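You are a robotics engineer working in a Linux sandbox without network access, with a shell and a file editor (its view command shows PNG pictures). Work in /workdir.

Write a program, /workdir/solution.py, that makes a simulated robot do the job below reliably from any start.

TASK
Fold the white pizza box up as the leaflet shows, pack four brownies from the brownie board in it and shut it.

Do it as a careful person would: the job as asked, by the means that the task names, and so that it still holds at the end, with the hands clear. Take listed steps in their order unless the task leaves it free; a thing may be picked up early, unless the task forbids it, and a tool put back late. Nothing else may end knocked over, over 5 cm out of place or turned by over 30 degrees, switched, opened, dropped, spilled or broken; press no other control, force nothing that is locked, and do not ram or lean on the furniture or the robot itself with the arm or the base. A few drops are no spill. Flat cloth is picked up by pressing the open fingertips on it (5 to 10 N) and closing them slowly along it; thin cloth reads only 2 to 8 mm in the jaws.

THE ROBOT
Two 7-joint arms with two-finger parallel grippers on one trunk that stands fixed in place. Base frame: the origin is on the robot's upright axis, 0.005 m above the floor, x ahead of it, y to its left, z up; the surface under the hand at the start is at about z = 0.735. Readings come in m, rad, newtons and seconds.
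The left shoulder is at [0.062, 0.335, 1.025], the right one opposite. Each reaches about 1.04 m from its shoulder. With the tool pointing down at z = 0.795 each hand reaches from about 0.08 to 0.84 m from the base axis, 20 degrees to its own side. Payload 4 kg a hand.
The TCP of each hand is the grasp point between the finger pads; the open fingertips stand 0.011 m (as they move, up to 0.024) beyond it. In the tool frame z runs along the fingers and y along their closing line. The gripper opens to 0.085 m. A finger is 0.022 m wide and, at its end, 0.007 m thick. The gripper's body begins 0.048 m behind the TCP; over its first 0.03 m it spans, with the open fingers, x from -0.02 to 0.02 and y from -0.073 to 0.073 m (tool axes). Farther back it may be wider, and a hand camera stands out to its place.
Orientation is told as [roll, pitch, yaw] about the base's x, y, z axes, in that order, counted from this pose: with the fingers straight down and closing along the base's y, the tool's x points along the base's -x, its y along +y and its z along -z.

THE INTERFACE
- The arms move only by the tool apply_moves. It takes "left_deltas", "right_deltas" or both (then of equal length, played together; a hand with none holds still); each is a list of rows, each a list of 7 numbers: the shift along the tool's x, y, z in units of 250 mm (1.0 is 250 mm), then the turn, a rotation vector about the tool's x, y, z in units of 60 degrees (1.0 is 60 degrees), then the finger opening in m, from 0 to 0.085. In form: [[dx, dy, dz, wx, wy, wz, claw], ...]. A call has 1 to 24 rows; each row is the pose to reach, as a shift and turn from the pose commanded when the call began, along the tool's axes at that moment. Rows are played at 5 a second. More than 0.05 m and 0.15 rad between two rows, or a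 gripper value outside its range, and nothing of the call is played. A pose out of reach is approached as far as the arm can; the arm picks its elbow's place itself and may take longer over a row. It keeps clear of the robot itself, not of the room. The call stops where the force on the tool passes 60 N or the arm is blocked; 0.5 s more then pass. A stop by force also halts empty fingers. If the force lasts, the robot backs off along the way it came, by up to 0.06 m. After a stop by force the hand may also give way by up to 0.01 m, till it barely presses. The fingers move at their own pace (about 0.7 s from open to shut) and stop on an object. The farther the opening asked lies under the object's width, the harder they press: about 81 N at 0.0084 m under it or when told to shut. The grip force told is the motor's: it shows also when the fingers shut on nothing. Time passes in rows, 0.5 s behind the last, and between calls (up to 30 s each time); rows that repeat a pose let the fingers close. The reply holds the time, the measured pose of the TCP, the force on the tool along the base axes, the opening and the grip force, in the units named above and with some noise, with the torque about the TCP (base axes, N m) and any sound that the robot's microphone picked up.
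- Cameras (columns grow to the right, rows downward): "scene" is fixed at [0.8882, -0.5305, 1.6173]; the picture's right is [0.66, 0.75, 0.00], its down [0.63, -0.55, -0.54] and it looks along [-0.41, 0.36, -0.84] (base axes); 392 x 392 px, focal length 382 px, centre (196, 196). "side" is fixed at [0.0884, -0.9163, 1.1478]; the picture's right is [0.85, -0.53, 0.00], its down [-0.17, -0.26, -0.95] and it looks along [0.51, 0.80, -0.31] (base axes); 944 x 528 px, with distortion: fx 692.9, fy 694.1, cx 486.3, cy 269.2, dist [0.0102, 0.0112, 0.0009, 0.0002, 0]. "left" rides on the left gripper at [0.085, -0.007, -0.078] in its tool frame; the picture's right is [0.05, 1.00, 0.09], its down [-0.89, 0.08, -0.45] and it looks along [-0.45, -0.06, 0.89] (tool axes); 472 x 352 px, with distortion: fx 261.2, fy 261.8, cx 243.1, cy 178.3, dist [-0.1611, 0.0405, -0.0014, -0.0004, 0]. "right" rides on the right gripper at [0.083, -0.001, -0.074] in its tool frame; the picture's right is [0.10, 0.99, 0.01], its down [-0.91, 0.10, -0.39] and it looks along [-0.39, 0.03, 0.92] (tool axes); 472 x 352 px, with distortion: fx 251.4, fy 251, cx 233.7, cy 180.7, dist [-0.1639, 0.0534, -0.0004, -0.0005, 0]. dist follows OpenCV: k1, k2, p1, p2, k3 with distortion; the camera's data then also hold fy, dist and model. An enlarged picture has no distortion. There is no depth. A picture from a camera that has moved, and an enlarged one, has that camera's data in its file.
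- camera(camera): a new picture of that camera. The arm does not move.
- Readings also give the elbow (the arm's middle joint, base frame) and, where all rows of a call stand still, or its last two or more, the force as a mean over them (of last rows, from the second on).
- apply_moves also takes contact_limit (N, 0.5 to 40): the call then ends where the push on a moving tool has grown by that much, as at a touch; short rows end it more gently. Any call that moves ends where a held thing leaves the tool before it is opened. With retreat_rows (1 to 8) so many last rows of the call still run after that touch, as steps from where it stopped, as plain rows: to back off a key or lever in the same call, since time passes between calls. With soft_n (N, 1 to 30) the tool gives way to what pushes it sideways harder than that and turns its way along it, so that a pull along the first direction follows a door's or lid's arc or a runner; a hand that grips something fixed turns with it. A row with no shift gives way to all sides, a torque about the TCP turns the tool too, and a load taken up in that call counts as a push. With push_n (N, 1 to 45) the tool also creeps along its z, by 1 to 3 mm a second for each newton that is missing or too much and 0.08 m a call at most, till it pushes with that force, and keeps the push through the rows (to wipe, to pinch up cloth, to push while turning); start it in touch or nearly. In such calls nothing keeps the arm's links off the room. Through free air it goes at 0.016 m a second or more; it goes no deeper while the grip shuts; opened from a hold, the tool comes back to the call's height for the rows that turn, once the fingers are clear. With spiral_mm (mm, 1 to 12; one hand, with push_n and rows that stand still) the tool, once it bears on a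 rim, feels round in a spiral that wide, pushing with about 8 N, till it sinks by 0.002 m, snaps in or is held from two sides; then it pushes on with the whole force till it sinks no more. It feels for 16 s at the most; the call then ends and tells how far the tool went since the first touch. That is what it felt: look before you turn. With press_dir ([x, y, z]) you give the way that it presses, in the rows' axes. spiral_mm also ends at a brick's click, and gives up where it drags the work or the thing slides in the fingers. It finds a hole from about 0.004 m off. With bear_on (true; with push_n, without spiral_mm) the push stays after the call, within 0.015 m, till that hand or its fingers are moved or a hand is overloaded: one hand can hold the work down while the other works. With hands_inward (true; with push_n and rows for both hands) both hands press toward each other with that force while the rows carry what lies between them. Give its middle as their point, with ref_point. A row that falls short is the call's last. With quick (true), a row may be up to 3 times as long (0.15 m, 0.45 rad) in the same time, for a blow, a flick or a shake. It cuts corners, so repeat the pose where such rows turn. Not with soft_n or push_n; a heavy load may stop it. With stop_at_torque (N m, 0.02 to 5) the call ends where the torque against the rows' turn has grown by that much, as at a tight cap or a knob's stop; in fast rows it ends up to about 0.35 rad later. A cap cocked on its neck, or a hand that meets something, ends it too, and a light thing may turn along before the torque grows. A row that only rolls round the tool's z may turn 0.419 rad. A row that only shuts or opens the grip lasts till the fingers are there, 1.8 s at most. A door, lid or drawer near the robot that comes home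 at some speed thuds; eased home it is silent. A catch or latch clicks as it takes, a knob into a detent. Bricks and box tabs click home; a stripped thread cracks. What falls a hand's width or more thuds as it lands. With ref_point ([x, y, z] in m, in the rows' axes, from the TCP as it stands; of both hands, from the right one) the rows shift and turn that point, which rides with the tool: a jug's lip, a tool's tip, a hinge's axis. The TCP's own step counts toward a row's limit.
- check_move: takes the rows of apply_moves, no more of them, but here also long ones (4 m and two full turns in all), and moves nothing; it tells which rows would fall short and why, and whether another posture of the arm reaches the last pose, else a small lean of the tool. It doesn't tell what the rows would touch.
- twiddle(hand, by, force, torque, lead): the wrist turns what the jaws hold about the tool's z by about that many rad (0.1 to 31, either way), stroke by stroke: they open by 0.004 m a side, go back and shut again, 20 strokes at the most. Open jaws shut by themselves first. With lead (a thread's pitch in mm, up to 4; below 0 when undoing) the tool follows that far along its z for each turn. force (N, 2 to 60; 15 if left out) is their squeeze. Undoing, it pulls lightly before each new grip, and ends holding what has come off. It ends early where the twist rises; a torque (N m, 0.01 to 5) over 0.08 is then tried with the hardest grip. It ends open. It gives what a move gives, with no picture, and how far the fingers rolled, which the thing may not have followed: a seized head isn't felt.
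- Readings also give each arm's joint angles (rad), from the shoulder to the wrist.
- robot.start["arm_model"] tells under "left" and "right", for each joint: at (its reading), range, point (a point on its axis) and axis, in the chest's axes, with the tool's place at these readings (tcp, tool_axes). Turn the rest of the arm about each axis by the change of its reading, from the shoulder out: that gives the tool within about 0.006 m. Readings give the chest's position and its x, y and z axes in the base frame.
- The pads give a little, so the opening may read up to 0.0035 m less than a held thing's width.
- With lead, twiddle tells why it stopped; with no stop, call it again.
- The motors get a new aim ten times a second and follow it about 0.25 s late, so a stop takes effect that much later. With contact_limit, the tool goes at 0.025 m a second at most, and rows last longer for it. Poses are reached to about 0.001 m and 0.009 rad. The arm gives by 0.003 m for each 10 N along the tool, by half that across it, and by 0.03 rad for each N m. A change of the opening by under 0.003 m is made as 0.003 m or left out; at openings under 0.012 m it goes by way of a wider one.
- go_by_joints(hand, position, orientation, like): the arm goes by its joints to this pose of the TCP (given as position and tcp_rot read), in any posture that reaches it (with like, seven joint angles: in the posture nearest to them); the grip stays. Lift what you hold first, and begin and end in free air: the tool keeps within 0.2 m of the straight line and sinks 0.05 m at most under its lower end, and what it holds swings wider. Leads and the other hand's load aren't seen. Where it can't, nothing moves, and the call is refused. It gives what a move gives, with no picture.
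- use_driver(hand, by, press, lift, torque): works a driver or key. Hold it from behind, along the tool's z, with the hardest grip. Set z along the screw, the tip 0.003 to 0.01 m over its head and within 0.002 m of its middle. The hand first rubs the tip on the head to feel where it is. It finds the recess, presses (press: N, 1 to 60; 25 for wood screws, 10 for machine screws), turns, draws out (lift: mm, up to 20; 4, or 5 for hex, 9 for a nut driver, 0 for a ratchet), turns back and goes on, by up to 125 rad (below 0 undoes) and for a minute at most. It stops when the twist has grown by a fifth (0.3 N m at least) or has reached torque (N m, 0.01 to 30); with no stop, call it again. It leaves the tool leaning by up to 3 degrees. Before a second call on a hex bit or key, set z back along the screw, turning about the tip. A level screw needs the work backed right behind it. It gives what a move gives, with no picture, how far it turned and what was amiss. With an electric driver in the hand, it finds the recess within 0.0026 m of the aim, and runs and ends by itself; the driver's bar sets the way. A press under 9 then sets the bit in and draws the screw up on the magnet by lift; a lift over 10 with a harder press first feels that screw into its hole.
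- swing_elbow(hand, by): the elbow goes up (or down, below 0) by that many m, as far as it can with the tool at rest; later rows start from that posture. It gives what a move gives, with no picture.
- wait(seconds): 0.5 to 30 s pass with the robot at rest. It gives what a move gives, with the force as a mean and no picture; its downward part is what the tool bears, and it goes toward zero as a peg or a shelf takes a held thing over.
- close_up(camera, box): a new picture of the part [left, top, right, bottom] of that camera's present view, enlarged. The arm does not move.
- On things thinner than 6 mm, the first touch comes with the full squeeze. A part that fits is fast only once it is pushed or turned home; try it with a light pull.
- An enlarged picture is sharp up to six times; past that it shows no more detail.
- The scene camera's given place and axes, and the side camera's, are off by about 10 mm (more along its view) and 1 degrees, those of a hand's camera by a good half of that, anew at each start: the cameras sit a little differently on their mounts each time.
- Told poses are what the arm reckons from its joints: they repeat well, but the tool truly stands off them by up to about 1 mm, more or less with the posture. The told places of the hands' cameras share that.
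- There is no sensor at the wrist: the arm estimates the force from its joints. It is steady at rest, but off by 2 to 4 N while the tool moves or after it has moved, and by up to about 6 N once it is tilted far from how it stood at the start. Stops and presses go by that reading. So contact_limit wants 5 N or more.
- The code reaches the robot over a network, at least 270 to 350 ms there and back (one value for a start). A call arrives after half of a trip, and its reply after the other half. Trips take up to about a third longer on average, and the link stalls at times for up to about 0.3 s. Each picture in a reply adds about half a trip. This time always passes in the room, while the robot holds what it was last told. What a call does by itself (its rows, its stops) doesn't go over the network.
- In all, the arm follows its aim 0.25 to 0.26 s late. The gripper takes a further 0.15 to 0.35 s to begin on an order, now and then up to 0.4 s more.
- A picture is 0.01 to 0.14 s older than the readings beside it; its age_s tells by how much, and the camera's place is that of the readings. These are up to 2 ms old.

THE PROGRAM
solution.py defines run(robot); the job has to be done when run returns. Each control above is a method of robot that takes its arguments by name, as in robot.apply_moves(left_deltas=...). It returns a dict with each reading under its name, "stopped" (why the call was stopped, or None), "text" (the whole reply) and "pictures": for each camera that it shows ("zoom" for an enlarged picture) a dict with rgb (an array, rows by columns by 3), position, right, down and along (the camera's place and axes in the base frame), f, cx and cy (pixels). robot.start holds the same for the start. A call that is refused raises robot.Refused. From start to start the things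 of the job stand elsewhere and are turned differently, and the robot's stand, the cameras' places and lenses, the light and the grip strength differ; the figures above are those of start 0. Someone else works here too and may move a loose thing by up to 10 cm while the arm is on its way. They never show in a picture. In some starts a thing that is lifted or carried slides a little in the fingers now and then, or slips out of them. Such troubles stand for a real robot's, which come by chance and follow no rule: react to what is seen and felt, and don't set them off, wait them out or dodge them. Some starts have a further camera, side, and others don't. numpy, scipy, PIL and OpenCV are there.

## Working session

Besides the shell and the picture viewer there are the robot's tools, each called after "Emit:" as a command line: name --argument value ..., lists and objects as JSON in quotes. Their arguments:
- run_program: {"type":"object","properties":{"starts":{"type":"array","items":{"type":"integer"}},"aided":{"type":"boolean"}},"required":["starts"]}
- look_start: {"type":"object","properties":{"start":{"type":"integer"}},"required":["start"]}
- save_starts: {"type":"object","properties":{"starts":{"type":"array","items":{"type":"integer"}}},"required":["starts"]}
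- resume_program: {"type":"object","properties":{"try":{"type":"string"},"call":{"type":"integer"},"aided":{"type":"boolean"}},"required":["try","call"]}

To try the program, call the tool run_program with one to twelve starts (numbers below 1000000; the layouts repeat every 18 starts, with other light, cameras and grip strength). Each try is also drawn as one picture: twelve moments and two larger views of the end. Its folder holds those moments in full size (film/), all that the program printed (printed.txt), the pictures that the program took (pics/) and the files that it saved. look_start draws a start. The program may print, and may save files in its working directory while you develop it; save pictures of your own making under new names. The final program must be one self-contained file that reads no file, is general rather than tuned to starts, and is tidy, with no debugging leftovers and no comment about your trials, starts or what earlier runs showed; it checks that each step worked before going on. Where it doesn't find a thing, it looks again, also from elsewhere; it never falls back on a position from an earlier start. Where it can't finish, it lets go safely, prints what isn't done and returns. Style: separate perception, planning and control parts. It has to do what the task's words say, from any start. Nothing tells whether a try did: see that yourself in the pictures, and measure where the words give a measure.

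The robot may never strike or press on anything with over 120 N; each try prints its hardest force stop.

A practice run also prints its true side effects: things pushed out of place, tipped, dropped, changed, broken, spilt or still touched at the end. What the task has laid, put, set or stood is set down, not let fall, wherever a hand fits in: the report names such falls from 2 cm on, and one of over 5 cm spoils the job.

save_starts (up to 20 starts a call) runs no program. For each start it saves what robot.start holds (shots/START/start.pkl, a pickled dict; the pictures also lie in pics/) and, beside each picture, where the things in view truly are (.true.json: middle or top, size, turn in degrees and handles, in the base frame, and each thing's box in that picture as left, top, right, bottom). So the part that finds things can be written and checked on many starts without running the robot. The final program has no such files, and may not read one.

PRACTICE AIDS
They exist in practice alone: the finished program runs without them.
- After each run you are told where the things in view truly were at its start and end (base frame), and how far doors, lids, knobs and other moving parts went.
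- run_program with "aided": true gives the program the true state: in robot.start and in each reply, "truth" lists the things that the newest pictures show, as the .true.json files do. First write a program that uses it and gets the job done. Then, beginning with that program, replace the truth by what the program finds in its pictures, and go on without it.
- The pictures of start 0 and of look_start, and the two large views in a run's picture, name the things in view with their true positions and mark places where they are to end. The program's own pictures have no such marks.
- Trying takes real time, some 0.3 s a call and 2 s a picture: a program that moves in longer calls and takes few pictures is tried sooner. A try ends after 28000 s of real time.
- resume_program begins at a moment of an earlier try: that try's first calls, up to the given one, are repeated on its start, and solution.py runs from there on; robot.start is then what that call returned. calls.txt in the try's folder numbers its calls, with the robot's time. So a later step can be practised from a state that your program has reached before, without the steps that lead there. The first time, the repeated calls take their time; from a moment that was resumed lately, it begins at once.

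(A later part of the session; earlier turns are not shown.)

Emit:
run_program --starts '[72,73,74,75,76,77,78,79,80,81,82,83]' --aided true

```text
start 72: the program ran to its end; ended at 904 s after 407 calls; force stops 0; side effects: none; picture: runs/131_start72/film.png
truly, at the start (base frame, m): white pizza box middle [0.529, 0.042, 0.737], turned 9.0 degrees; brownie middle [0.517, -0.35, 0.76], turned 29.0 degrees; white pizza box inside top [0.529, 0.044, 0.738], turned 9.0 degrees; brownie middle [0.427, -0.301, 0.76], turned -126.0 degrees; brownie middle [0.353, -0.324, 0.76], turned -2.0 degrees; brownie middle [0.408, -0.396, 0.76], turned 85.0 degrees; brownie board middle [0.426, -0.348, 0.741], turned -57.0 degrees; white pizza box front wall middle [0.545, -0.055, 0.737], turned to -0.0 degrees (shut 90.0, open 0.0); white pizza box wall top middle [0.549, -0.079, 0.737], turned to -0.0 degrees (shut 90.0, open 0.0); white pizza box inner wall middle [0.553, -0.103, 0.737], turned to 0.0 degrees (shut 90.0, open 0.0); white pizza box right side middle [0.636, 0.059, 0.737], turned to 0.0 degrees (shut 90.0, open 0.0); white pizza box right front ear middle [0.652, -0.04, 0.737], turned to -0.0 degrees (shut 90.0, open 0.0); white pizza box left side middle [0.422, 0.025, 0.737], turned to 0.0 degrees (shut 90.0, open 0.0); white pizza box left front ear middle [0.439, -0.074, 0.737], turned to -0.0 degrees (shut 90.0, open 0.0); white pizza box back wall middle [0.514, 0.139, 0.737], turned to -0.0 degrees (shut 90.0, open 0.0); white pizza box right back ear middle [0.62, 0.156, 0.737], turned to 0.0 degrees (shut 90.0, open 0.0)
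truly, at the end (base frame, m): white pizza box middle [0.501, 0.1, 0.737], turned -1.0 degrees; brownie middle [0.466, 0.138, 0.751], turned -1.0 degrees; white pizza box inside top [0.501, 0.102, 0.738], turned -1.0 degrees; brownie middle [0.536, 0.136, 0.751], turned 179.0 degrees; brownie middle [0.465, 0.077, 0.751], turned -1.0 degrees; brownie middle [0.535, 0.076, 0.751], turned 89.0 degrees; brownie board middle [0.424, -0.349, 0.741], turned -57.0 degrees; white pizza box back wall middle [0.502, 0.178, 0.759], turned to 87.3 degrees (shut 90.0, open 0.0); white pizza box left back ear middle [0.44, 0.175, 0.758], turned to 89.7 degrees (shut 90.0, open 0.0); white pizza box right back ear middle [0.565, 0.172, 0.758], turned to 89.7 degrees (shut 90.0, open 0.0); white pizza box wall top middle [0.499, 0.027, 0.78], turned to 81.1 degrees (shut 90.0, open 0.0); white pizza box front wall middle [0.499, 0.023, 0.759], turned to 89.4 degrees (shut 90.0, open 0.0); white pizza box lid middle [0.501, 0.107, 0.777], turned to 95.3 degrees (shut 90.0, open 0.0); white pizza box inner wall middle [0.5, 0.031, 0.76], turned to 97.9 degrees (shut 90.0, open 0.0); white pizza box left front ear middle [0.44, 0.028, 0.759], turned to 89.5 degrees (shut 90.0, open 0.0); white pizza box right front ear middle [0.559, 0.026, 0.759], turned to 89.5 degrees (shut 90.0, open 0.0)
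truly, parts that move: white pizza box front wall turns from 90 (shut) to 0 (open) degrees: -0 at the start, -0 to 90.7 on the way, 89.4 at the end; white pizza box wall top turns from 90 (shut) to 0 (open) degrees: -0 at the start, -0 to 98.7 on the way, 81.1 at the end; white pizza box inner wall turns from 90 (shut) to 0 (open) degrees: 0 at the start, 0 to 108.9 on the way, 97.9 at the end; white pizza box right side turns from 90 (shut) to 0 (open) degrees: 0 at the start, 0 to 137.4 on the way, 89.6 at the end; white pizza box right front ear turns from 90 (shut) to 0 (open) degrees: -0 at the start, -6.2 to 141.3 on the way, 89.5 at the end; white pizza box left side turns from 90 (shut) to 0 (open) degrees: 0 at the start, 0 to 140.3 on the way, 89.6 at the end; white pizza box left front ear turns from 90 (shut) to 0 (open) degrees: -0 at the start, -12.4 to 141.9 on the way, 89.5 at the end; white pizza box back wall turns from 90 (shut) to 0 (open) degrees: -0 at the start, -0.1 to 89.1 on the way, 87.3 at the end
The box is folded, packed and shut.

start 73: the program ran to its end; ended at 935 s after 438 calls; force stops 0; side effects: none; picture: runs/131_start73/film.png
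truly, at the start (base frame, m): white pizza box middle [0.596, 0.148, 0.742], turned -106.0 degrees; brownie middle [0.547, -0.199, 0.765], turned -112.0 degrees; white pizza box inside top [0.598, 0.147, 0.743], turned -106.0 degrees; brownie middle [0.508, -0.282, 0.765], turned -115.0 degrees; brownie middle [0.492, -0.153, 0.765], turned 117.0 degrees; brownie middle [0.406, -0.209, 0.765], turned 57.0 degrees; brownie board middle [0.494, -0.2, 0.746], turned -39.0 degrees; white pizza box right front ear middle [0.47, 0.071, 0.742], turned to -0.0 degrees (shut 90.0, open 0.0); white pizza box inner wall middle [0.454, 0.187, 0.742], turned to 0.0 degrees (shut 90.0, open 0.0); white pizza box wall top middle [0.478, 0.181, 0.742], turned to -0.0 degrees (shut 90.0, open 0.0); white pizza box front wall middle [0.501, 0.174, 0.742], turned to -0.0 degrees (shut 90.0, open 0.0); box leaflet middle [0.839, -0.3, 0.873], turned -91.0 degrees; white pizza box right side middle [0.567, 0.043, 0.742], turned to 0.0 degrees (shut 90.0, open 0.0); white pizza box left front ear middle [0.529, 0.279, 0.742], turned to -0.0 degrees (shut 90.0, open 0.0); white pizza box left side middle [0.625, 0.252, 0.742], turned to 0.0 degrees (shut 90.0, open 0.0); white pizza box right back ear middle [0.661, 0.017, 0.742], turned to 0.0 degrees (shut 90.0, open 0.0)
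truly, at the end (base frame, m): white pizza box middle [0.475, 0.186, 0.742], turned -20.0 degrees; brownie middle [0.452, 0.232, 0.756], turned -110.0 degrees; white pizza box inside top [0.475, 0.188, 0.743], turned -20.0 degrees; brownie middle [0.518, 0.208, 0.756], turned 70.0 degrees; brownie middle [0.431, 0.173, 0.756], turned 70.0 degrees; brownie middle [0.497, 0.15, 0.756], turned -110.0 degrees; brownie board middle [0.494, -0.2, 0.746], turned -39.0 degrees; white pizza box left back ear middle [0.441, 0.277, 0.763], turned to 89.5 degrees (shut 90.0, open 0.0); white pizza box back wall middle [0.501, 0.259, 0.764], turned to 87.3 degrees (shut 90.0, open 0.0); white pizza box lid middle [0.477, 0.193, 0.782], turned to 95.3 degrees (shut 90.0, open 0.0); white pizza box right back ear middle [0.558, 0.234, 0.763], turned to 89.5 degrees (shut 90.0, open 0.0); white pizza box left lid wing middle [0.399, 0.219, 0.765], turned to 89.4 degrees (shut 90.0, open 0.0); white pizza box left side middle [0.393, 0.216, 0.764], turned to 89.6 degrees (shut 90.0, open 0.0); white pizza box right lid wing middle [0.553, 0.163, 0.765], turned to 89.7 degrees (shut 90.0, open 0.0); white pizza box right side middle [0.556, 0.156, 0.764], turned to 89.6 degrees (shut 90.0, open 0.0); white pizza box wall top middle [0.449, 0.117, 0.785], turned to 84.4 degrees (shut 90.0, open 0.0)
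truly, parts that move: white pizza box right front ear turns from 90 (shut) to 0 (open) degrees: -0 at the start, -5.3 to 142.5 on the way, 89.5 at the end; white pizza box inner wall turns from 90 (shut) to 0 (open) degrees: 0 at the start, 0 to 108.2 on the way, 94.6 at the end; white pizza box wall top turns from 90 (shut) to 0 (open) degrees: -0 at the start, -0 to 98 on the way, 84.4 at the end; white pizza box front wall turns from 90 (shut) to 0 (open) degrees: -0 at the start, -0 to 92.4 on the way, 89.3 at the end; white pizza box right side turns from 90 (shut) to 0 (open) degrees: 0 at the start, 0 to 136.9 on the way, 89.6 at the end; white pizza box left front ear turns from 90 (shut) to 0 (open) degrees: -0 at the start, -8 to 141.9 on the way, 89.5 at the end; white pizza box left side turns from 90 (shut) to 0 (open) degrees: 0 at the start, 0 to 138.2 on the way, 89.6 at the end; white pizza box right back ear turns from 90 (shut) to 0 (open) degrees: 0 at the start, -5.3 to 172 on the way, 89.5 at the end
Trying again: the brownie isn't where it was.
The box is folded, packed and shut.

start 74: the program ran to its end; ended at 874 s after 416 calls; force stops 0; side effects: none; picture: runs/131_start74/film.png
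truly, at the start (base frame, m): white pizza box middle [0.477, 0.198, 0.736], turned -92.0 degrees; brownie middle [0.445, -0.039, 0.761], turned -142.0 degrees; white pizza box inside top [0.479, 0.198, 0.737], turned -92.0 degrees; brownie middle [0.419, -0.147, 0.761], turned 60.0 degrees; brownie middle [0.504, -0.207, 0.761], turned -25.0 degrees; brownie middle [0.539, -0.077, 0.761], turned -102.0 degrees; brownie board middle [0.472, -0.126, 0.741], turned 67.0 degrees; box leaflet middle [0.759, -0.16, 0.867], turned -87.0 degrees; white pizza box back wall middle [0.575, 0.195, 0.736], turned to -0.0 degrees (shut 90.0, open 0.0); white pizza box left side middle [0.481, 0.306, 0.736], turned to 0.0 degrees (shut 90.0, open 0.0); white pizza box left back ear middle [0.579, 0.302, 0.736], turned to 0.0 degrees (shut 90.0, open 0.0); white pizza box front wall middle [0.379, 0.202, 0.736], turned to -0.0 degrees (shut 90.0, open 0.0); white pizza box right side middle [0.473, 0.09, 0.736], turned to 0.0 degrees (shut 90.0, open 0.0); white pizza box wall top middle [0.354, 0.203, 0.736], turned to -0.0 degrees (shut 90.0, open 0.0); white pizza box left front ear middle [0.381, 0.31, 0.736], turned to -0.0 degrees (shut 90.0, open 0.0); white pizza box right back ear middle [0.57, 0.087, 0.736], turned to 0.0 degrees (shut 90.0, open 0.0)
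truly, at the end (base frame, m): white pizza box middle [0.454, 0.194, 0.736], turned -28.0 degrees; brownie middle [0.442, 0.245, 0.751], turned -28.0 degrees; white pizza box inside top [0.455, 0.196, 0.737], turned -28.0 degrees; brownie middle [0.502, 0.211, 0.751], turned 62.0 degrees; brownie middle [0.413, 0.19, 0.751], turned -118.0 degrees; brownie middle [0.475, 0.158, 0.751], turned -118.0 degrees; white pizza box left back ear middle [0.433, 0.288, 0.758], turned to 89.5 degrees (shut 90.0, open 0.0); white pizza box back wall middle [0.49, 0.263, 0.758], turned to 87.3 degrees (shut 90.0, open 0.0); brownie board middle [0.472, -0.126, 0.741], turned 67.0 degrees; white pizza box lid middle [0.458, 0.2, 0.776], turned to 95.3 degrees (shut 90.0, open 0.0); white pizza box right back ear middle [0.544, 0.23, 0.758], turned to 89.5 degrees (shut 90.0, open 0.0); white pizza box left lid wing middle [0.385, 0.236, 0.759], turned to 94.1 degrees (shut 90.0, open 0.0); white pizza box left side middle [0.378, 0.234, 0.758], turned to 89.6 degrees (shut 90.0, open 0.0); box leaflet middle [0.759, -0.16, 0.867], turned -87.0 degrees; white pizza box right lid wing middle [0.53, 0.16, 0.759], turned to 89.0 degrees (shut 90.0, open 0.0); white pizza box right side middle [0.531, 0.154, 0.758], turned to 89.6 degrees (shut 90.0, open 0.0)
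truly, parts that move: white pizza box back wall turns from 90 (shut) to 0 (open) degrees: -0 at the start, -0.2 to 87.4 on the way, 87.3 at the end; white pizza box left side turns from 90 (shut) to 0 (open) degrees: 0 at the start, 0 to 138.7 on the way, 89.6 at the end; white pizza box left back ear turns from 90 (shut) to 0 (open) degrees: 0 at the start, -9.1 to 171.7 on the way, 89.5 at the end; white pizza box front wall turns from 90 (shut) to 0 (open) degrees: -0 at the start, -0 to 91.4 on the way, 89.3 at the end; white pizza box right side turns from 90 (shut) to 0 (open) degrees: 0 at the start, 0 to 140.1 on the way, 89.6 at the end; white pizza box wall top turns from 90 (shut) to 0 (open) degrees: -0 at the start, -0 to 98.3 on the way, 85 at the end; white pizza box left front ear turns from 90 (shut) to 0 (open) degrees: -0 at the start, -9.1 to 142.4 on the way, 89.5 at the end; white pizza box right back ear turns from 90 (shut) to 0 (open) degrees: 0 at the start, -11.9 to 172 on the way, 89.5 at the end
The box is folded, packed and shut.

start 75: the program ran to its end; ended at 950 s after 421 calls; force stops 0; side effects: none; picture: runs/131_start75/film.png
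truly, at the start (base frame, m): white pizza box middle [0.438, 0.161, 0.736], turned -123.0 degrees; brownie middle [0.463, -0.33, 0.759], turned -173.0 degrees; white pizza box inside top [0.44, 0.16, 0.738], turned -123.0 degrees; brownie middle [0.361, -0.271, 0.759], turned 143.0 degrees; brownie middle [0.448, -0.215, 0.759], turned 20.0 degrees; brownie middle [0.513, -0.262, 0.759], turned 167.0 degrees; white pizza box right back ear middle [0.463, 0.018, 0.736], turned to 0.0 degrees (shut 90.0, open 0.0); white pizza box right side middle [0.38, 0.07, 0.736], turned to 0.0 degrees (shut 90.0, open 0.0); white pizza box back wall middle [0.521, 0.108, 0.736], turned to -0.0 degrees (shut 90.0, open 0.0); white pizza box right lid wing middle [0.549, -0.026, 0.736], turned to 0.0 degrees (shut 90.0, open 0.0); white pizza box lid middle [0.6, 0.058, 0.736], turned to 0.0 degrees (shut 90.0, open 0.0); brownie board middle [0.46, -0.28, 0.741], turned 135.0 degrees; white pizza box right front ear middle [0.296, 0.124, 0.736], turned to -0.0 degrees (shut 90.0, open 0.0); white pizza box front wall middle [0.356, 0.214, 0.736], turned to -0.0 degrees (shut 90.0, open 0.0); white pizza box left back ear middle [0.579, 0.2, 0.736], turned to 0.0 degrees (shut 90.0, open 0.0); white pizza box left side middle [0.497, 0.252, 0.736], turned to 0.0 degrees (shut 90.0, open 0.0)
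truly, at the end (base frame, m): white pizza box middle [0.461, 0.191, 0.736], turned -30.0 degrees; brownie middle [0.449, 0.241, 0.75], turned 150.0 degrees; white pizza box inside top [0.462, 0.193, 0.738], turned -30.0 degrees; brownie middle [0.509, 0.205, 0.75], turned 150.0 degrees; brownie middle [0.417, 0.188, 0.75], turned 60.0 degrees; brownie middle [0.479, 0.154, 0.75], turned 150.0 degrees; brownie board middle [0.46, -0.28, 0.741], turned 135.0 degrees; white pizza box left back ear middle [0.444, 0.286, 0.758], turned to 89.4 degrees (shut 90.0, open 0.0); white pizza box back wall middle [0.5, 0.258, 0.758], turned to 88.6 degrees (shut 90.0, open 0.0); white pizza box lid middle [0.464, 0.196, 0.776], turned to 94.1 degrees (shut 90.0, open 0.0); white pizza box left lid wing middle [0.392, 0.236, 0.76], turned to 91.3 degrees (shut 90.0, open 0.0); white pizza box left side middle [0.386, 0.235, 0.758], turned to 89.5 degrees (shut 90.0, open 0.0); white pizza box right back ear middle [0.552, 0.223, 0.758], turned to 89.4 degrees (shut 90.0, open 0.0); white pizza box right lid wing middle [0.533, 0.154, 0.76], turned to 93.2 degrees (shut 90.0, open 0.0); white pizza box wall top middle [0.424, 0.128, 0.78], turned to 81.8 degrees (shut 90.0, open 0.0); white pizza box right side middle [0.536, 0.147, 0.758], turned to 89.5 degrees (shut 90.0, open 0.0)
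truly, parts that move: white pizza box right back ear turns from 90 (shut) to 0 (open) degrees: 0 at the start, -8.3 to 172 on the way, 89.4 at the end; white pizza box right side turns from 90 (shut) to 0 (open) degrees: 0 at the start, 0 to 138.3 on the way, 89.5 at the end; white pizza box back wall turns from 90 (shut) to 0 (open) degrees: -0 at the start, -0.4 to 89.6 on the way, 88.6 at the end; white pizza box right lid wing turns from 90 (shut) to 0 (open) degrees: 0 at the start, 0 to 172 on the way, 93.2 at the end; white pizza box lid turns from 90 (shut) to 0 (open) degrees: 0 at the start, 0 to 94.1 on the way, 94.1 at the end; white pizza box right front ear turns from 90 (shut) to 0 (open) degrees: -0 at the start, -8.3 to 142 on the way, 89.5 at the end; white pizza box front wall turns from 90 (shut) to 0 (open) degrees: -0 at the start, -0 to 91 on the way, 89.4 at the end; white pizza box left back ear turns from 90 (shut) to 0 (open) degrees: 0 at the start, -8.6 to 172 on the way, 89.4 at the end
The box is folded, packed and shut.

start 76: the program ran to its end; ended at 942 s after 441 calls; force stops 0; side effects: brownie broken; picture: runs/131_start76/film.png
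truly, at the start (base frame, m): white pizza box middle [0.48, 0.111, 0.742], turned -115.0 degrees; brownie middle [0.436, -0.258, 0.766], turned 90.0 degrees; white pizza box inside top [0.481, 0.11, 0.744], turned -115.0 degrees; brownie middle [0.517, -0.233, 0.766], turned 20.0 degrees; brownie middle [0.548, -0.327, 0.766], turned 18.0 degrees; brownie middle [0.45, -0.334, 0.766], turned 149.0 degrees; brownie board middle [0.492, -0.274, 0.747], turned 10.0 degrees; white pizza box right side middle [0.434, 0.013, 0.742], turned to 0.0 degrees (shut 90.0, open 0.0); white pizza box front wall middle [0.391, 0.153, 0.742], turned to -0.0 degrees (shut 90.0, open 0.0); white pizza box wall top middle [0.369, 0.164, 0.742], turned to -0.0 degrees (shut 90.0, open 0.0); white pizza box right front ear middle [0.343, 0.056, 0.742], turned to -0.0 degrees (shut 90.0, open 0.0); white pizza box back wall middle [0.569, 0.069, 0.742], turned to -0.0 degrees (shut 90.0, open 0.0); white pizza box inner wall middle [0.346, 0.174, 0.742], turned to 0.0 degrees (shut 90.0, open 0.0); white pizza box right back ear middle [0.522, -0.029, 0.742], turned to 0.0 degrees (shut 90.0, open 0.0); white pizza box left side middle [0.526, 0.209, 0.742], turned to 0.0 degrees (shut 90.0, open 0.0); white pizza box left front ear middle [0.435, 0.251, 0.742], turned to -0.0 degrees (shut 90.0, open 0.0)
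truly, at the end (base frame, m): white pizza box middle [0.457, 0.17, 0.742], turned -28.0 degrees; brownie middle [0.442, 0.219, 0.757], turned 152.0 degrees; white pizza box inside top [0.457, 0.172, 0.744], turned -28.0 degrees; brownie middle [0.504, 0.186, 0.757], turned 62.0 degrees; brownie middle [0.414, 0.165, 0.757], turned 62.0 degrees; brownie middle [0.477, 0.133, 0.757], turned -28.0 degrees; brownie board middle [0.492, -0.274, 0.747], turned 10.0 degrees; white pizza box left back ear middle [0.436, 0.264, 0.764], turned to 89.7 degrees (shut 90.0, open 0.0); white pizza box back wall middle [0.493, 0.239, 0.764], turned to 87.3 degrees (shut 90.0, open 0.0); white pizza box lid middle [0.46, 0.176, 0.782], turned to 95.3 degrees (shut 90.0, open 0.0); white pizza box right back ear middle [0.546, 0.206, 0.764], turned to 89.7 degrees (shut 90.0, open 0.0); white pizza box left lid wing middle [0.387, 0.212, 0.766], turned to 92.6 degrees (shut 90.0, open 0.0); white pizza box left side middle [0.38, 0.21, 0.764], turned to 89.6 degrees (shut 90.0, open 0.0); box leaflet middle [0.782, -0.345, 0.874], turned -86.0 degrees; white pizza box right lid wing middle [0.531, 0.136, 0.766], turned to 91.6 degrees (shut 90.0, open 0.0); white pizza box right side middle [0.533, 0.13, 0.764], turned to 89.6 degrees (shut 90.0, open 0.0)
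truly, parts that move: white pizza box right side turns from 90 (shut) to 0 (open) degrees: 0 at the start, 0 to 140.9 on the way, 89.6 at the end; white pizza box front wall turns from 90 (shut) to 0 (open) degrees: -0 at the start, -0 to 91.7 on the way, 89.4 at the end; white pizza box wall top turns from 90 (shut) to 0 (open) degrees: -0 at the start, -0 to 98.9 on the way, 80.2 at the end; white pizza box right front ear turns from 90 (shut) to 0 (open) degrees: -0 at the start, -13.6 to 142.6 on the way, 89.5 at the end; white pizza box back wall turns from 90 (shut) to 0 (open) degrees: -0 at the start, -0.4 to 87.6 on the way, 87.3 at the end; white pizza box inner wall turns from 90 (shut) to 0 (open) degrees: 0 at the start, 0 to 109.4 on the way, 98.7 at the end; white pizza box right back ear turns from 90 (shut) to 0 (open) degrees: 0 at the start, -13.6 to 172 on the way, 89.7 at the end; white pizza box left side turns from 90 (shut) to 0 (open) degrees: 0 at the start, 0 to 137.9 on the way, 89.6 at the end
Trying again: the brownie isn't where it was.
The box is folded, packed and shut.

start 77: the program ran to its end; ended at 858 s after 414 calls; force stops 0; side effects: none; picture: runs/131_start77/film.png
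truly, at the start (base frame, m): white pizza box middle [0.391, 0.291, 0.751], turned -24.0 degrees; brownie middle [0.406, -0.175, 0.775], turned -176.0 degrees; white pizza box inside top [0.391, 0.293, 0.752], turned -24.0 degrees; brownie middle [0.46, -0.02, 0.775], turned -162.0 degrees; brownie middle [0.385, -0.031, 0.775], turned -108.0 degrees; brownie middle [0.5, -0.121, 0.775], turned -112.0 degrees; white pizza box right side middle [0.49, 0.247, 0.751], turned to 0.0 degrees (shut 90.0, open 0.0); brownie board middle [0.446, -0.091, 0.755], turned 107.0 degrees; white pizza box right front ear middle [0.449, 0.156, 0.751], turned to -0.0 degrees (shut 90.0, open 0.0); white pizza box right back ear middle [0.529, 0.337, 0.751], turned to 0.0 degrees (shut 90.0, open 0.0); white pizza box front wall middle [0.351, 0.201, 0.751], turned to -0.0 degrees (shut 90.0, open 0.0); white pizza box back wall middle [0.43, 0.381, 0.751], turned to -0.0 degrees (shut 90.0, open 0.0); white pizza box wall top middle [0.341, 0.178, 0.751], turned to -0.0 degrees (shut 90.0, open 0.0); white pizza box inner wall middle [0.331, 0.156, 0.751], turned to 0.0 degrees (shut 90.0, open 0.0); white pizza box right lid wing middle [0.559, 0.429, 0.751], turned to 0.0 degrees (shut 90.0, open 0.0); white pizza box left side middle [0.292, 0.335, 0.751], turned to 0.0 degrees (shut 90.0, open 0.0)
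truly, at the end (base frame, m): white pizza box middle [0.454, 0.222, 0.751], turned -30.0 degrees; brownie middle [0.442, 0.273, 0.766], turned -120.0 degrees; white pizza box inside top [0.454, 0.224, 0.752], turned -30.0 degrees; brownie middle [0.504, 0.239, 0.766], turned 150.0 degrees; brownie middle [0.412, 0.22, 0.766], turned -120.0 degrees; brownie middle [0.473, 0.186, 0.766], turned -120.0 degrees; white pizza box left back ear middle [0.436, 0.317, 0.772], turned to 89.5 degrees (shut 90.0, open 0.0); white pizza box back wall middle [0.492, 0.289, 0.772], turned to 89.1 degrees (shut 90.0, open 0.0); white pizza box lid middle [0.456, 0.227, 0.79], turned to 93.5 degrees (shut 90.0, open 0.0); white pizza box left lid wing middle [0.384, 0.266, 0.774], turned to 89.4 degrees (shut 90.0, open 0.0); white pizza box left side middle [0.378, 0.265, 0.772], turned to 89.4 degrees (shut 90.0, open 0.0); brownie board middle [0.446, -0.091, 0.755], turned 107.0 degrees; white pizza box right lid wing middle [0.527, 0.185, 0.774], turned to 89.6 degrees (shut 90.0, open 0.0); white pizza box right side middle [0.529, 0.179, 0.772], turned to 89.4 degrees (shut 90.0, open 0.0); white pizza box wall top middle [0.417, 0.158, 0.794], turned to 78.7 degrees (shut 90.0, open 0.0); white pizza box left front ear middle [0.365, 0.188, 0.772], turned to 89.5 degrees (shut 90.0, open 0.0)
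truly, parts that move: white pizza box right side turns from 90 (shut) to 0 (open) degrees: 0 at the start, 0 to 139.3 on the way, 89.4 at the end; white pizza box right front ear turns from 90 (shut) to 0 (open) degrees: -0 at the start, -10.3 to 143.2 on the way, 89.5 at the end; white pizza box right back ear turns from 90 (shut) to 0 (open) degrees: 0 at the start, -10.3 to 172 on the way, 89.5 at the end; white pizza box front wall turns from 90 (shut) to 0 (open) degrees: -0 at the start, -0 to 91.3 on the way, 89.4 at the end; white pizza box back wall turns from 90 (shut) to 0 (open) degrees: -0 at the start, -0.5 to 89.1 on the way, 89.1 at the end; white pizza box wall top turns from 90 (shut) to 0 (open) degrees: -0 at the start, -0 to 99 on the way, 78.7 at the end; white pizza box inner wall turns from 90 (shut) to 0 (open) degrees: 0 at the start, 0 to 113 on the way, 100.2 at the end; white pizza box right lid wing turns from 90 (shut) to 0 (open) degrees: 0 at the start, 0 to 172 on the way, 89.6 at the end
The box is folded, packed and shut.

start 78: the program ran to its end; ended at 922 s after 432 calls; force stops 0; side effects: none; picture: runs/131_start78/film.png
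truly, at the start (base frame, m): white pizza box middle [0.448, 0.12, 0.751], turned -92.0 degrees; brownie middle [0.544, -0.19, 0.774], turned 114.0 degrees; white pizza box inside top [0.449, 0.12, 0.752], turned -92.0 degrees; brownie middle [0.49, -0.095, 0.774], turned -130.0 degrees; brownie middle [0.573, -0.098, 0.774], turned 163.0 degrees; brownie middle [0.454, -0.197, 0.774], turned -45.0 degrees; white pizza box left back ear middle [0.548, 0.225, 0.751], turned to 0.0 degrees (shut 90.0, open 0.0); white pizza box back wall middle [0.546, 0.117, 0.751], turned to -0.0 degrees (shut 90.0, open 0.0); white pizza box left side middle [0.451, 0.228, 0.751], turned to 0.0 degrees (shut 90.0, open 0.0); brownie board middle [0.516, -0.144, 0.755], turned 165.0 degrees; box leaflet middle [0.797, -0.267, 0.882], turned -100.0 degrees; white pizza box left lid wing middle [0.645, 0.213, 0.751], turned to 0.0 degrees (shut 90.0, open 0.0); white pizza box lid middle [0.639, 0.115, 0.751], turned to 0.0 degrees (shut 90.0, open 0.0); white pizza box left front ear middle [0.351, 0.231, 0.751], turned to -0.0 degrees (shut 90.0, open 0.0); white pizza box front wall middle [0.349, 0.123, 0.751], turned to -0.0 degrees (shut 90.0, open 0.0); white pizza box right back ear middle [0.542, 0.009, 0.751], turned to 0.0 degrees (shut 90.0, open 0.0)
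truly, at the end (base frame, m): white pizza box middle [0.471, 0.22, 0.751], turned -19.0 degrees; brownie middle [0.449, 0.266, 0.766], turned 161.0 degrees; white pizza box inside top [0.472, 0.222, 0.752], turned -19.0 degrees; brownie middle [0.515, 0.242, 0.766], turned -19.0 degrees; brownie middle [0.429, 0.209, 0.766], turned 71.0 degrees; brownie middle [0.495, 0.186, 0.766], turned -109.0 degrees; white pizza box left back ear middle [0.436, 0.31, 0.772], turned to 89.6 degrees (shut 90.0, open 0.0); white pizza box back wall middle [0.497, 0.294, 0.773], turned to 87.3 degrees (shut 90.0, open 0.0); brownie board middle [0.516, -0.144, 0.755], turned 165.0 degrees; white pizza box lid middle [0.473, 0.227, 0.791], turned to 95.4 degrees (shut 90.0, open 0.0); white pizza box right back ear middle [0.554, 0.269, 0.772], turned to 89.6 degrees (shut 90.0, open 0.0); white pizza box left lid wing middle [0.396, 0.252, 0.774], turned to 91.7 degrees (shut 90.0, open 0.0); white pizza box left side middle [0.389, 0.249, 0.773], turned to 89.6 degrees (shut 90.0, open 0.0); white pizza box right lid wing middle [0.55, 0.198, 0.774], turned to 92.1 degrees (shut 90.0, open 0.0); white pizza box right side middle [0.553, 0.192, 0.773], turned to 89.6 degrees (shut 90.0, open 0.0); white pizza box wall top middle [0.447, 0.151, 0.795], turned to 80.5 degrees (shut 90.0, open 0.0)
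truly, parts that move: white pizza box left back ear turns from 90 (shut) to 0 (open) degrees: 0 at the start, -5.4 to 171.7 on the way, 89.6 at the end; white pizza box back wall turns from 90 (shut) to 0 (open) degrees: -0 at the start, -0 to 89.3 on the way, 87.3 at the end; white pizza box left side turns from 90 (shut) to 0 (open) degrees: 0 at the start, 0 to 137 on the way, 89.6 at the end; white pizza box left lid wing turns from 90 (shut) to 0 (open) degrees: 0 at the start, 0 to 172 on the way, 91.7 at the end; white pizza box lid turns from 90 (shut) to 0 (open) degrees: 0 at the start, 0 to 95.4 on the way, 95.4 at the end; white pizza box left front ear turns from 90 (shut) to 0 (open) degrees: -0 at the start, -5.5 to 143.1 on the way, 89.5 at the end; white pizza box front wall turns from 90 (shut) to 0 (open) degrees: -0 at the start, -0 to 91.4 on the way, 89.4 at the end; white pizza box right back ear turns from 90 (shut) to 0 (open) degrees: 0 at the start, -5.5 to 172 on the way, 89.6 at the end
Trying again: the brownie isn't where it was.
The box is folded, packed and shut.

start 79: the program ran to its end; ended at 914 s after 418 calls; force stops 0; side effects: none; picture: runs/131_start79/film.png
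truly, at the start (base frame, m): white pizza box middle [0.49, 0.038, 0.746], turned -55.0 degrees; brownie middle [0.428, -0.333, 0.769], turned -6.0 degrees; white pizza box inside top [0.492, 0.039, 0.747], turned -55.0 degrees; brownie middle [0.356, -0.278, 0.769], turned 161.0 degrees; brownie middle [0.483, -0.262, 0.769], turned -172.0 degrees; brownie middle [0.437, -0.191, 0.769], turned -93.0 degrees; white pizza box back wall middle [0.571, 0.095, 0.746], turned to -0.0 degrees (shut 90.0, open 0.0); white pizza box right side middle [0.553, -0.05, 0.746], turned to 0.0 degrees (shut 90.0, open 0.0); white pizza box right back ear middle [0.633, 0.007, 0.746], turned to 0.0 degrees (shut 90.0, open 0.0); white pizza box front wall middle [0.41, -0.018, 0.746], turned to -0.0 degrees (shut 90.0, open 0.0); white pizza box left side middle [0.428, 0.127, 0.746], turned to 0.0 degrees (shut 90.0, open 0.0); white pizza box right front ear middle [0.471, -0.108, 0.746], turned to -0.0 degrees (shut 90.0, open 0.0); white pizza box left back ear middle [0.508, 0.183, 0.746], turned to 0.0 degrees (shut 90.0, open 0.0); white pizza box lid middle [0.647, 0.149, 0.746], turned to 0.0 degrees (shut 90.0, open 0.0); brownie board middle [0.44, -0.275, 0.751], turned 143.0 degrees; white pizza box wall top middle [0.39, -0.033, 0.746], turned to -0.0 degrees (shut 90.0, open 0.0)
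truly, at the end (base frame, m): white pizza box middle [0.452, 0.173, 0.746], turned -30.0 degrees; brownie middle [0.439, 0.22, 0.76], turned 150.0 degrees; white pizza box inside top [0.453, 0.174, 0.747], turned -30.0 degrees; brownie middle [0.5, 0.185, 0.76], turned -30.0 degrees; brownie middle [0.41, 0.169, 0.76], turned -120.0 degrees; brownie middle [0.471, 0.134, 0.76], turned 150.0 degrees; brownie board middle [0.44, -0.275, 0.751], turned 143.0 degrees; white pizza box left back ear middle [0.435, 0.267, 0.768], turned to 89.5 degrees (shut 90.0, open 0.0); white pizza box back wall middle [0.49, 0.239, 0.768], turned to 89.1 degrees (shut 90.0, open 0.0); white pizza box lid middle [0.455, 0.178, 0.786], turned to 93.5 degrees (shut 90.0, open 0.0); white pizza box right back ear middle [0.543, 0.205, 0.768], turned to 89.5 degrees (shut 90.0, open 0.0); white pizza box left lid wing middle [0.383, 0.217, 0.769], turned to 89.7 degrees (shut 90.0, open 0.0); white pizza box left side middle [0.377, 0.216, 0.768], turned to 89.4 degrees (shut 90.0, open 0.0); white pizza box right lid wing middle [0.526, 0.135, 0.769], turned to 87.5 degrees (shut 90.0, open 0.0); white pizza box right side middle [0.527, 0.129, 0.768], turned to 89.4 degrees (shut 90.0, open 0.0); white pizza box wall top middle [0.415, 0.109, 0.79], turned to 80.5 degrees (shut 90.0, open 0.0)
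truly, parts that move: white pizza box back wall turns from 90 (shut) to 0 (open) degrees: -0 at the start, -0.1 to 89.8 on the way, 89.1 at the end; white pizza box right side turns from 90 (shut) to 0 (open) degrees: 0 at the start, 0 to 140.7 on the way, 89.4 at the end; white pizza box right back ear turns from 90 (shut) to 0 (open) degrees: 0 at the start, -13.4 to 172 on the way, 89.5 at the end; white pizza box front wall turns from 90 (shut) to 0 (open) degrees: -0 at the start, -0 to 91.3 on the way, 89.4 at the end; white pizza box left side turns from 90 (shut) to 0 (open) degrees: 0 at the start, 0 to 141.5 on the way, 89.4 at the end; white pizza box right front ear turns from 90 (shut) to 0 (open) degrees: -0 at the start, -13.4 to 144.1 on the way, 89.5 at the end; white pizza box left back ear turns from 90 (shut) to 0 (open) degrees: 0 at the start, -14.9 to 172 on the way, 89.5 at the end; white pizza box lid turns from 90 (shut) to 0 (open) degrees: 0 at the start, 0 to 93.5 on the way, 93.5 at the end
The box is folded, packed and shut.

start 80: the program ran to its end; ended at 908 s after 425 calls; force stops 0; side effects: none; picture: runs/131_start80/film.png
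truly, at the start (base frame, m): white pizza box middle [0.531, 0.191, 0.741], turned -100.0 degrees; brownie middle [0.425, -0.118, 0.764], turned -172.0 degrees; white pizza box inside top [0.533, 0.191, 0.742], turned -100.0 degrees; brownie middle [0.493, -0.177, 0.764], turned -79.0 degrees; brownie middle [0.35, -0.161, 0.764], turned -179.0 degrees; brownie middle [0.416, -0.237, 0.764], turned -153.0 degrees; brownie board middle [0.435, -0.183, 0.745], turned -53.0 degrees; box leaflet middle [0.8, -0.28, 0.872], turned -82.0 degrees; white pizza box right front ear middle [0.414, 0.102, 0.741], turned to -0.0 degrees (shut 90.0, open 0.0); white pizza box right side middle [0.512, 0.084, 0.741], turned to 0.0 degrees (shut 90.0, open 0.0); white pizza box front wall middle [0.434, 0.208, 0.741], turned to -0.0 degrees (shut 90.0, open 0.0); white pizza box wall top middle [0.41, 0.212, 0.741], turned to -0.0 degrees (shut 90.0, open 0.0); white pizza box inner wall middle [0.386, 0.216, 0.741], turned to 0.0 degrees (shut 90.0, open 0.0); white pizza box right back ear middle [0.609, 0.068, 0.741], turned to 0.0 degrees (shut 90.0, open 0.0); white pizza box back wall middle [0.628, 0.174, 0.741], turned to -0.0 degrees (shut 90.0, open 0.0); white pizza box left front ear middle [0.451, 0.315, 0.741], turned to -0.0 degrees (shut 90.0, open 0.0)
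truly, at the end (base frame, m): white pizza box middle [0.463, 0.199, 0.741], turned -31.0 degrees; brownie middle [0.454, 0.248, 0.755], turned 149.0 degrees; white pizza box inside top [0.464, 0.2, 0.742], turned -31.0 degrees; brownie middle [0.514, 0.211, 0.755], turned -121.0 degrees; brownie middle [0.423, 0.196, 0.755], turned 149.0 degrees; brownie middle [0.483, 0.16, 0.755], turned -121.0 degrees; white pizza box left back ear middle [0.447, 0.293, 0.762], turned to 89.5 degrees (shut 90.0, open 0.0); brownie board middle [0.435, -0.183, 0.745], turned -53.0 degrees; white pizza box back wall middle [0.503, 0.265, 0.763], turned to 87.2 degrees (shut 90.0, open 0.0); white pizza box lid middle [0.467, 0.205, 0.781], turned to 95.4 degrees (shut 90.0, open 0.0); white pizza box left lid wing middle [0.396, 0.245, 0.764], turned to 90.5 degrees (shut 90.0, open 0.0); white pizza box left side middle [0.389, 0.243, 0.763], turned to 89.6 degrees (shut 90.0, open 0.0); white pizza box right back ear middle [0.554, 0.23, 0.762], turned to 89.5 degrees (shut 90.0, open 0.0); white pizza box right lid wing middle [0.537, 0.161, 0.764], turned to 89.9 degrees (shut 90.0, open 0.0); white pizza box wall top middle [0.426, 0.135, 0.785], turned to 80.3 degrees (shut 90.0, open 0.0); white pizza box right side middle [0.538, 0.154, 0.763], turned to 89.6 degrees (shut 90.0, open 0.0)
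truly, parts that move: white pizza box right front ear turns from 90 (shut) to 0 (open) degrees: -0 at the start, -2.6 to 144.1 on the way, 89.5 at the end; white pizza box right side turns from 90 (shut) to 0 (open) degrees: 0 at the start, 0 to 135.6 on the way, 89.6 at the end; white pizza box front wall turns from 90 (shut) to 0 (open) degrees: -0 at the start, -0 to 92.1 on the way, 89.4 at the end; white pizza box wall top turns from 90 (shut) to 0 (open) degrees: -0 at the start, -0 to 97.5 on the way, 80.3 at the end; white pizza box inner wall turns from 90 (shut) to 0 (open) degrees: 0 at the start, 0 to 108.8 on the way, 98.6 at the end; white pizza box right back ear turns from 90 (shut) to 0 (open) degrees: 0 at the start, -2.6 to 172 on the way, 89.5 at the end; white pizza box back wall turns from 90 (shut) to 0 (open) degrees: -0 at the start, -0.1 to 88.6 on the way, 87.2 at the end; white pizza box left front ear turns from 90 (shut) to 0 (open) degrees: -0 at the start, -5.9 to 142.9 on the way, 89.5 at the end
Trying again: the brownie slips in the fingers.
The box is folded, packed and shut.

start 81: the program ran to its end; ended at 653 s after 320 calls; force stops 0; side effects: none; picture: runs/131_start81/film.png
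truly, at the start (base frame, m): white pizza box middle [0.597, 0.124, 0.751], turned -3.0 degrees; brownie middle [0.549, -0.224, 0.775], turned 73.0 degrees; white pizza box inside top [0.597, 0.126, 0.753], turned -3.0 degrees; brownie middle [0.648, -0.216, 0.775], turned -81.0 degrees; brownie middle [0.511, -0.166, 0.775], turned -146.0 degrees; brownie middle [0.588, -0.127, 0.775], turned 32.0 degrees; white pizza box left side middle [0.489, 0.131, 0.751], turned to 0.0 degrees (shut 90.0, open 0.0); white pizza box left back ear middle [0.495, 0.228, 0.751], turned to 0.0 degrees (shut 90.0, open 0.0); white pizza box left front ear middle [0.484, 0.03, 0.751], turned to -0.0 degrees (shut 90.0, open 0.0); brownie board middle [0.575, -0.18, 0.756], turned 104.0 degrees; white pizza box back wall middle [0.603, 0.222, 0.751], turned to -0.0 degrees (shut 90.0, open 0.0); white pizza box left lid wing middle [0.511, 0.324, 0.751], turned to 0.0 degrees (shut 90.0, open 0.0); white pizza box front wall middle [0.592, 0.026, 0.751], turned to -0.0 degrees (shut 90.0, open 0.0); white pizza box wall top middle [0.59, 0.001, 0.751], turned to -0.0 degrees (shut 90.0, open 0.0); white pizza box inner wall middle [0.589, -0.023, 0.751], turned to 0.0 degrees (shut 90.0, open 0.0); white pizza box lid middle [0.609, 0.315, 0.751], turned to 0.0 degrees (shut 90.0, open 0.0)
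truly, at the end (base frame, m): white pizza box middle [0.52, 0.181, 0.751], turned -95.0 degrees; brownie middle [0.549, -0.224, 0.775], turned 73.0 degrees; white pizza box inside top [0.521, 0.181, 0.753], turned -95.0 degrees; brownie middle [0.648, -0.216, 0.775], turned -81.0 degrees; brownie middle [0.511, -0.166, 0.775], turned -146.0 degrees; brownie middle [0.588, -0.127, 0.775], turned 32.0 degrees; white pizza box left back ear middle [0.598, 0.246, 0.78], turned to 92.4 degrees (shut 90.0, open 0.0); white pizza box right front ear middle [0.435, 0.118, 0.781], turned to 77.2 degrees (shut 90.0, open 0.0); white pizza box inner wall middle [0.42, 0.19, 0.763], turned to 113.0 degrees (shut 90.0, open 0.0); white pizza box left front ear middle [0.447, 0.258, 0.781], turned to 77.3 degrees (shut 90.0, open 0.0); white pizza box right back ear middle [0.585, 0.103, 0.78], turned to 92.5 degrees (shut 90.0, open 0.0); white pizza box front wall middle [0.422, 0.19, 0.755], turned to 9.2 degrees (shut 90.0, open 0.0); white pizza box wall top middle [0.4, 0.192, 0.761], turned to 60.8 degrees (shut 90.0, open 0.0); white pizza box back wall middle [0.618, 0.172, 0.751], turned to 0.0 degrees (shut 90.0, open 0.0); white pizza box left side middle [0.528, 0.275, 0.771], turned to 67.7 degrees (shut 90.0, open 0.0); white pizza box right side middle [0.511, 0.087, 0.771], turned to 67.7 degrees (shut 90.0, open 0.0)
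truly, parts that move: white pizza box left side turns from 90 (shut) to 0 (open) degrees: 0 at the start, 0 to 137.4 on the way, 67.7 at the end; white pizza box left back ear turns from 90 (shut) to 0 (open) degrees: 0 at the start, -6.2 to 172 on the way, 92.4 at the end; white pizza box left front ear turns from 90 (shut) to 0 (open) degrees: -0 at the start, -6.2 to 144.1 on the way, 77.3 at the end; white pizza box back wall turns from 90 (shut) to 0 (open) degrees: -0 at the start, -0 to 2.5 on the way, 0 at the end; white pizza box left lid wing turns from 90 (shut) to 0 (open) degrees: 0 at the start, 0 to 0 on the way, 0 at the end; white pizza box front wall turns from 90 (shut) to 0 (open) degrees: -0 at the start, -0 to 91.9 on the way, 9.2 at the end; white pizza box wall top turns from 90 (shut) to 0 (open) degrees: -0 at the start, -0 to 72.8 on the way, 60.8 at the end; white pizza box inner wall turns from 90 (shut) to 0 (open) degrees: 0 at the start, 0 to 119.7 on the way, 113 at the end
Trying again: the tabs haven't clicked in.
Trying again: the card isn't between the fingers as it should be.
Trying again: the card isn't between the fingers as it should be.
Trying again: the card isn't between the fingers as it should be.
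Stopped: the card isn't between the fingers as it should be. Not done: locking the front wall, raising the lid, folding the lid's flaps, packing the brownies, shutting the box.

start 82: the program ran to its end; ended at 891 s after 405 calls; force stops 0; side effects: none; picture: runs/131_start82/film.png
truly, at the start (base frame, m): white pizza box middle [0.558, 0.07, 0.732], turned -117.0 degrees; brownie middle [0.51, -0.238, 0.757], turned -116.0 degrees; white pizza box inside top [0.56, 0.069, 0.733], turned -117.0 degrees; brownie middle [0.589, -0.336, 0.757], turned 118.0 degrees; brownie middle [0.426, -0.309, 0.757], turned 129.0 degrees; brownie middle [0.483, -0.401, 0.757], turned 131.0 degrees; brownie board middle [0.508, -0.313, 0.737], turned 34.0 degrees; white pizza box right front ear middle [0.42, 0.019, 0.732], turned to -0.0 degrees (shut 90.0, open 0.0); white pizza box inner wall middle [0.427, 0.136, 0.732], turned to 0.0 degrees (shut 90.0, open 0.0); white pizza box wall top middle [0.449, 0.125, 0.732], turned to -0.0 degrees (shut 90.0, open 0.0); white pizza box front wall middle [0.471, 0.114, 0.732], turned to -0.0 degrees (shut 90.0, open 0.0); white pizza box right side middle [0.51, -0.027, 0.732], turned to 0.0 degrees (shut 90.0, open 0.0); white pizza box left front ear middle [0.518, 0.211, 0.732], turned to -0.0 degrees (shut 90.0, open 0.0); white pizza box right back ear middle [0.597, -0.071, 0.732], turned to 0.0 degrees (shut 90.0, open 0.0); white pizza box left side middle [0.607, 0.166, 0.732], turned to 0.0 degrees (shut 90.0, open 0.0); white pizza box back wall middle [0.646, 0.025, 0.732], turned to -0.0 degrees (shut 90.0, open 0.0)
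truly, at the end (base frame, m): white pizza box middle [0.507, 0.111, 0.732], turned 3.0 degrees; brownie middle [0.471, 0.147, 0.747], turned 93.0 degrees; white pizza box inside top [0.507, 0.113, 0.733], turned 3.0 degrees; brownie middle [0.541, 0.151, 0.747], turned -87.0 degrees; brownie middle [0.474, 0.089, 0.747], turned 93.0 degrees; brownie middle [0.544, 0.092, 0.747], turned 93.0 degrees; brownie board middle [0.508, -0.313, 0.737], turned 34.0 degrees; white pizza box back wall middle [0.503, 0.188, 0.753], turned to 88.9 degrees (shut 90.0, open 0.0); white pizza box left back ear middle [0.441, 0.181, 0.753], turned to 89.5 degrees (shut 90.0, open 0.0); white pizza box right back ear middle [0.565, 0.187, 0.753], turned to 89.5 degrees (shut 90.0, open 0.0); white pizza box lid middle [0.506, 0.117, 0.772], turned to 93.6 degrees (shut 90.0, open 0.0); white pizza box wall top middle [0.51, 0.037, 0.775], turned to 81.5 degrees (shut 90.0, open 0.0); white pizza box front wall middle [0.51, 0.034, 0.753], turned to 89.4 degrees (shut 90.0, open 0.0); white pizza box left front ear middle [0.451, 0.035, 0.754], turned to 89.5 degrees (shut 90.0, open 0.0); white pizza box inner wall middle [0.51, 0.041, 0.755], turned to 97.4 degrees (shut 90.0, open 0.0); white pizza box left lid wing middle [0.424, 0.111, 0.755], turned to 89.6 degrees (shut 90.0, open 0.0)
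truly, parts that move: white pizza box right front ear turns from 90 (shut) to 0 (open) degrees: -0 at the start, -16.3 to 141.9 on the way, 89.5 at the end; white pizza box inner wall turns from 90 (shut) to 0 (open) degrees: 0 at the start, 0 to 109.2 on the way, 97.4 at the end; white pizza box wall top turns from 90 (shut) to 0 (open) degrees: -0 at the start, -0 to 98.2 on the way, 81.5 at the end; white pizza box front wall turns from 90 (shut) to 0 (open) degrees: -0 at the start, -0 to 90.7 on the way, 89.4 at the end; white pizza box right side turns from 90 (shut) to 0 (open) degrees: 0 at the start, 0 to 141.8 on the way, 89.4 at the end; white pizza box left front ear turns from 90 (shut) to 0 (open) degrees: -0 at the start, -13 to 144.2 on the way, 89.5 at the end; white pizza box right back ear turns from 90 (shut) to 0 (open) degrees: 0 at the start, -16.3 to 172 on the way, 89.5 at the end; white pizza box left side turns from 90 (shut) to 0 (open) degrees: 0 at the start, 0 to 140.5 on the way, 89.4 at the end
The box is folded, packed and shut.

start 83: the program ran to its end; ended at 904 s after 411 calls; force stops 0; side effects: none; picture: runs/131_start83/film.png
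truly, at the start (base frame, m): white pizza box middle [0.527, 0.032, 0.742], turned 26.0 degrees; brownie middle [0.477, -0.361, 0.766], turned -20.0 degrees; white pizza box inside top [0.526, 0.033, 0.743], turned 26.0 degrees; brownie middle [0.578, -0.209, 0.766], turned -111.0 degrees; brownie middle [0.563, -0.355, 0.766], turned -153.0 degrees; brownie middle [0.473, -0.244, 0.766], turned 117.0 degrees; brownie board middle [0.518, -0.29, 0.746], turned -174.0 degrees; white pizza box left back ear middle [0.387, 0.073, 0.742], turned to 0.0 degrees (shut 90.0, open 0.0); white pizza box left side middle [0.429, -0.015, 0.742], turned to 0.0 degrees (shut 90.0, open 0.0); box leaflet middle [0.862, -0.372, 0.873], turned -98.0 degrees; white pizza box left lid wing middle [0.354, 0.164, 0.742], turned to 0.0 degrees (shut 90.0, open 0.0); white pizza box back wall middle [0.484, 0.12, 0.742], turned to -0.0 degrees (shut 90.0, open 0.0); white pizza box left front ear middle [0.473, -0.105, 0.742], turned to -0.0 degrees (shut 90.0, open 0.0); white pizza box lid middle [0.444, 0.204, 0.742], turned to 0.0 degrees (shut 90.0, open 0.0); white pizza box front wall middle [0.569, -0.057, 0.742], turned to -0.0 degrees (shut 90.0, open 0.0); white pizza box inner wall middle [0.591, -0.101, 0.742], turned to 0.0 degrees (shut 90.0, open 0.0)
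truly, at the end (base frame, m): white pizza box middle [0.501, 0.11, 0.742], turned 0.0 degrees; brownie middle [0.466, 0.149, 0.757], turned 0.0 degrees; white pizza box inside top [0.501, 0.112, 0.743], turned 0.0 degrees; brownie middle [0.537, 0.148, 0.757], turned -90.0 degrees; brownie middle [0.466, 0.088, 0.757], turned 90.0 degrees; brownie middle [0.535, 0.087, 0.757], turned 180.0 degrees; brownie board middle [0.518, -0.29, 0.746], turned -174.0 degrees; white pizza box back wall middle [0.502, 0.187, 0.764], turned to 90.4 degrees (shut 90.0, open 0.0); white pizza box left back ear middle [0.439, 0.184, 0.764], turned to 89.8 degrees (shut 90.0, open 0.0); white pizza box right back ear middle [0.564, 0.183, 0.764], turned to 89.8 degrees (shut 90.0, open 0.0); white pizza box wall top middle [0.501, 0.037, 0.786], turned to 80.7 degrees (shut 90.0, open 0.0); white pizza box lid middle [0.501, 0.115, 0.782], turned to 92.2 degrees (shut 90.0, open 0.0); white pizza box front wall middle [0.501, 0.033, 0.764], turned to 89.4 degrees (shut 90.0, open 0.0); white pizza box left front ear middle [0.441, 0.037, 0.764], turned to 89.5 degrees (shut 90.0, open 0.0); white pizza box inner wall middle [0.501, 0.04, 0.765], turned to 98.3 degrees (shut 90.0, open 0.0); white pizza box left lid wing middle [0.419, 0.113, 0.765], turned to 89.4 degrees (shut 90.0, open 0.0)
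truly, parts that move: white pizza box left back ear turns from 90 (shut) to 0 (open) degrees: 0 at the start, -16.7 to 172 on the way, 89.8 at the end; white pizza box left side turns from 90 (shut) to 0 (open) degrees: 0 at the start, 0 to 142 on the way, 89.3 at the end; white pizza box left lid wing turns from 90 (shut) to 0 (open) degrees: 0 at the start, 0 to 172 on the way, 89.4 at the end; white pizza box back wall turns from 90 (shut) to 0 (open) degrees: -0 at the start, -0.2 to 90.5 on the way, 90.4 at the end; white pizza box left front ear turns from 90 (shut) to 0 (open) degrees: -0 at the start, -16.7 to 144.4 on the way, 89.5 at the end; white pizza box lid turns from 90 (shut) to 0 (open) degrees: 0 at the start, 0 to 92.2 on the way, 92.2 at the end; white pizza box front wall turns from 90 (shut) to 0 (open) degrees: -0 at the start, -0 to 91.5 on the way, 89.4 at the end; white pizza box inner wall turns from 90 (shut) to 0 (open) degrees: 0 at the start, 0 to 109.5 on the way, 98.3 at the end
The box is folded, packed and shut.
```

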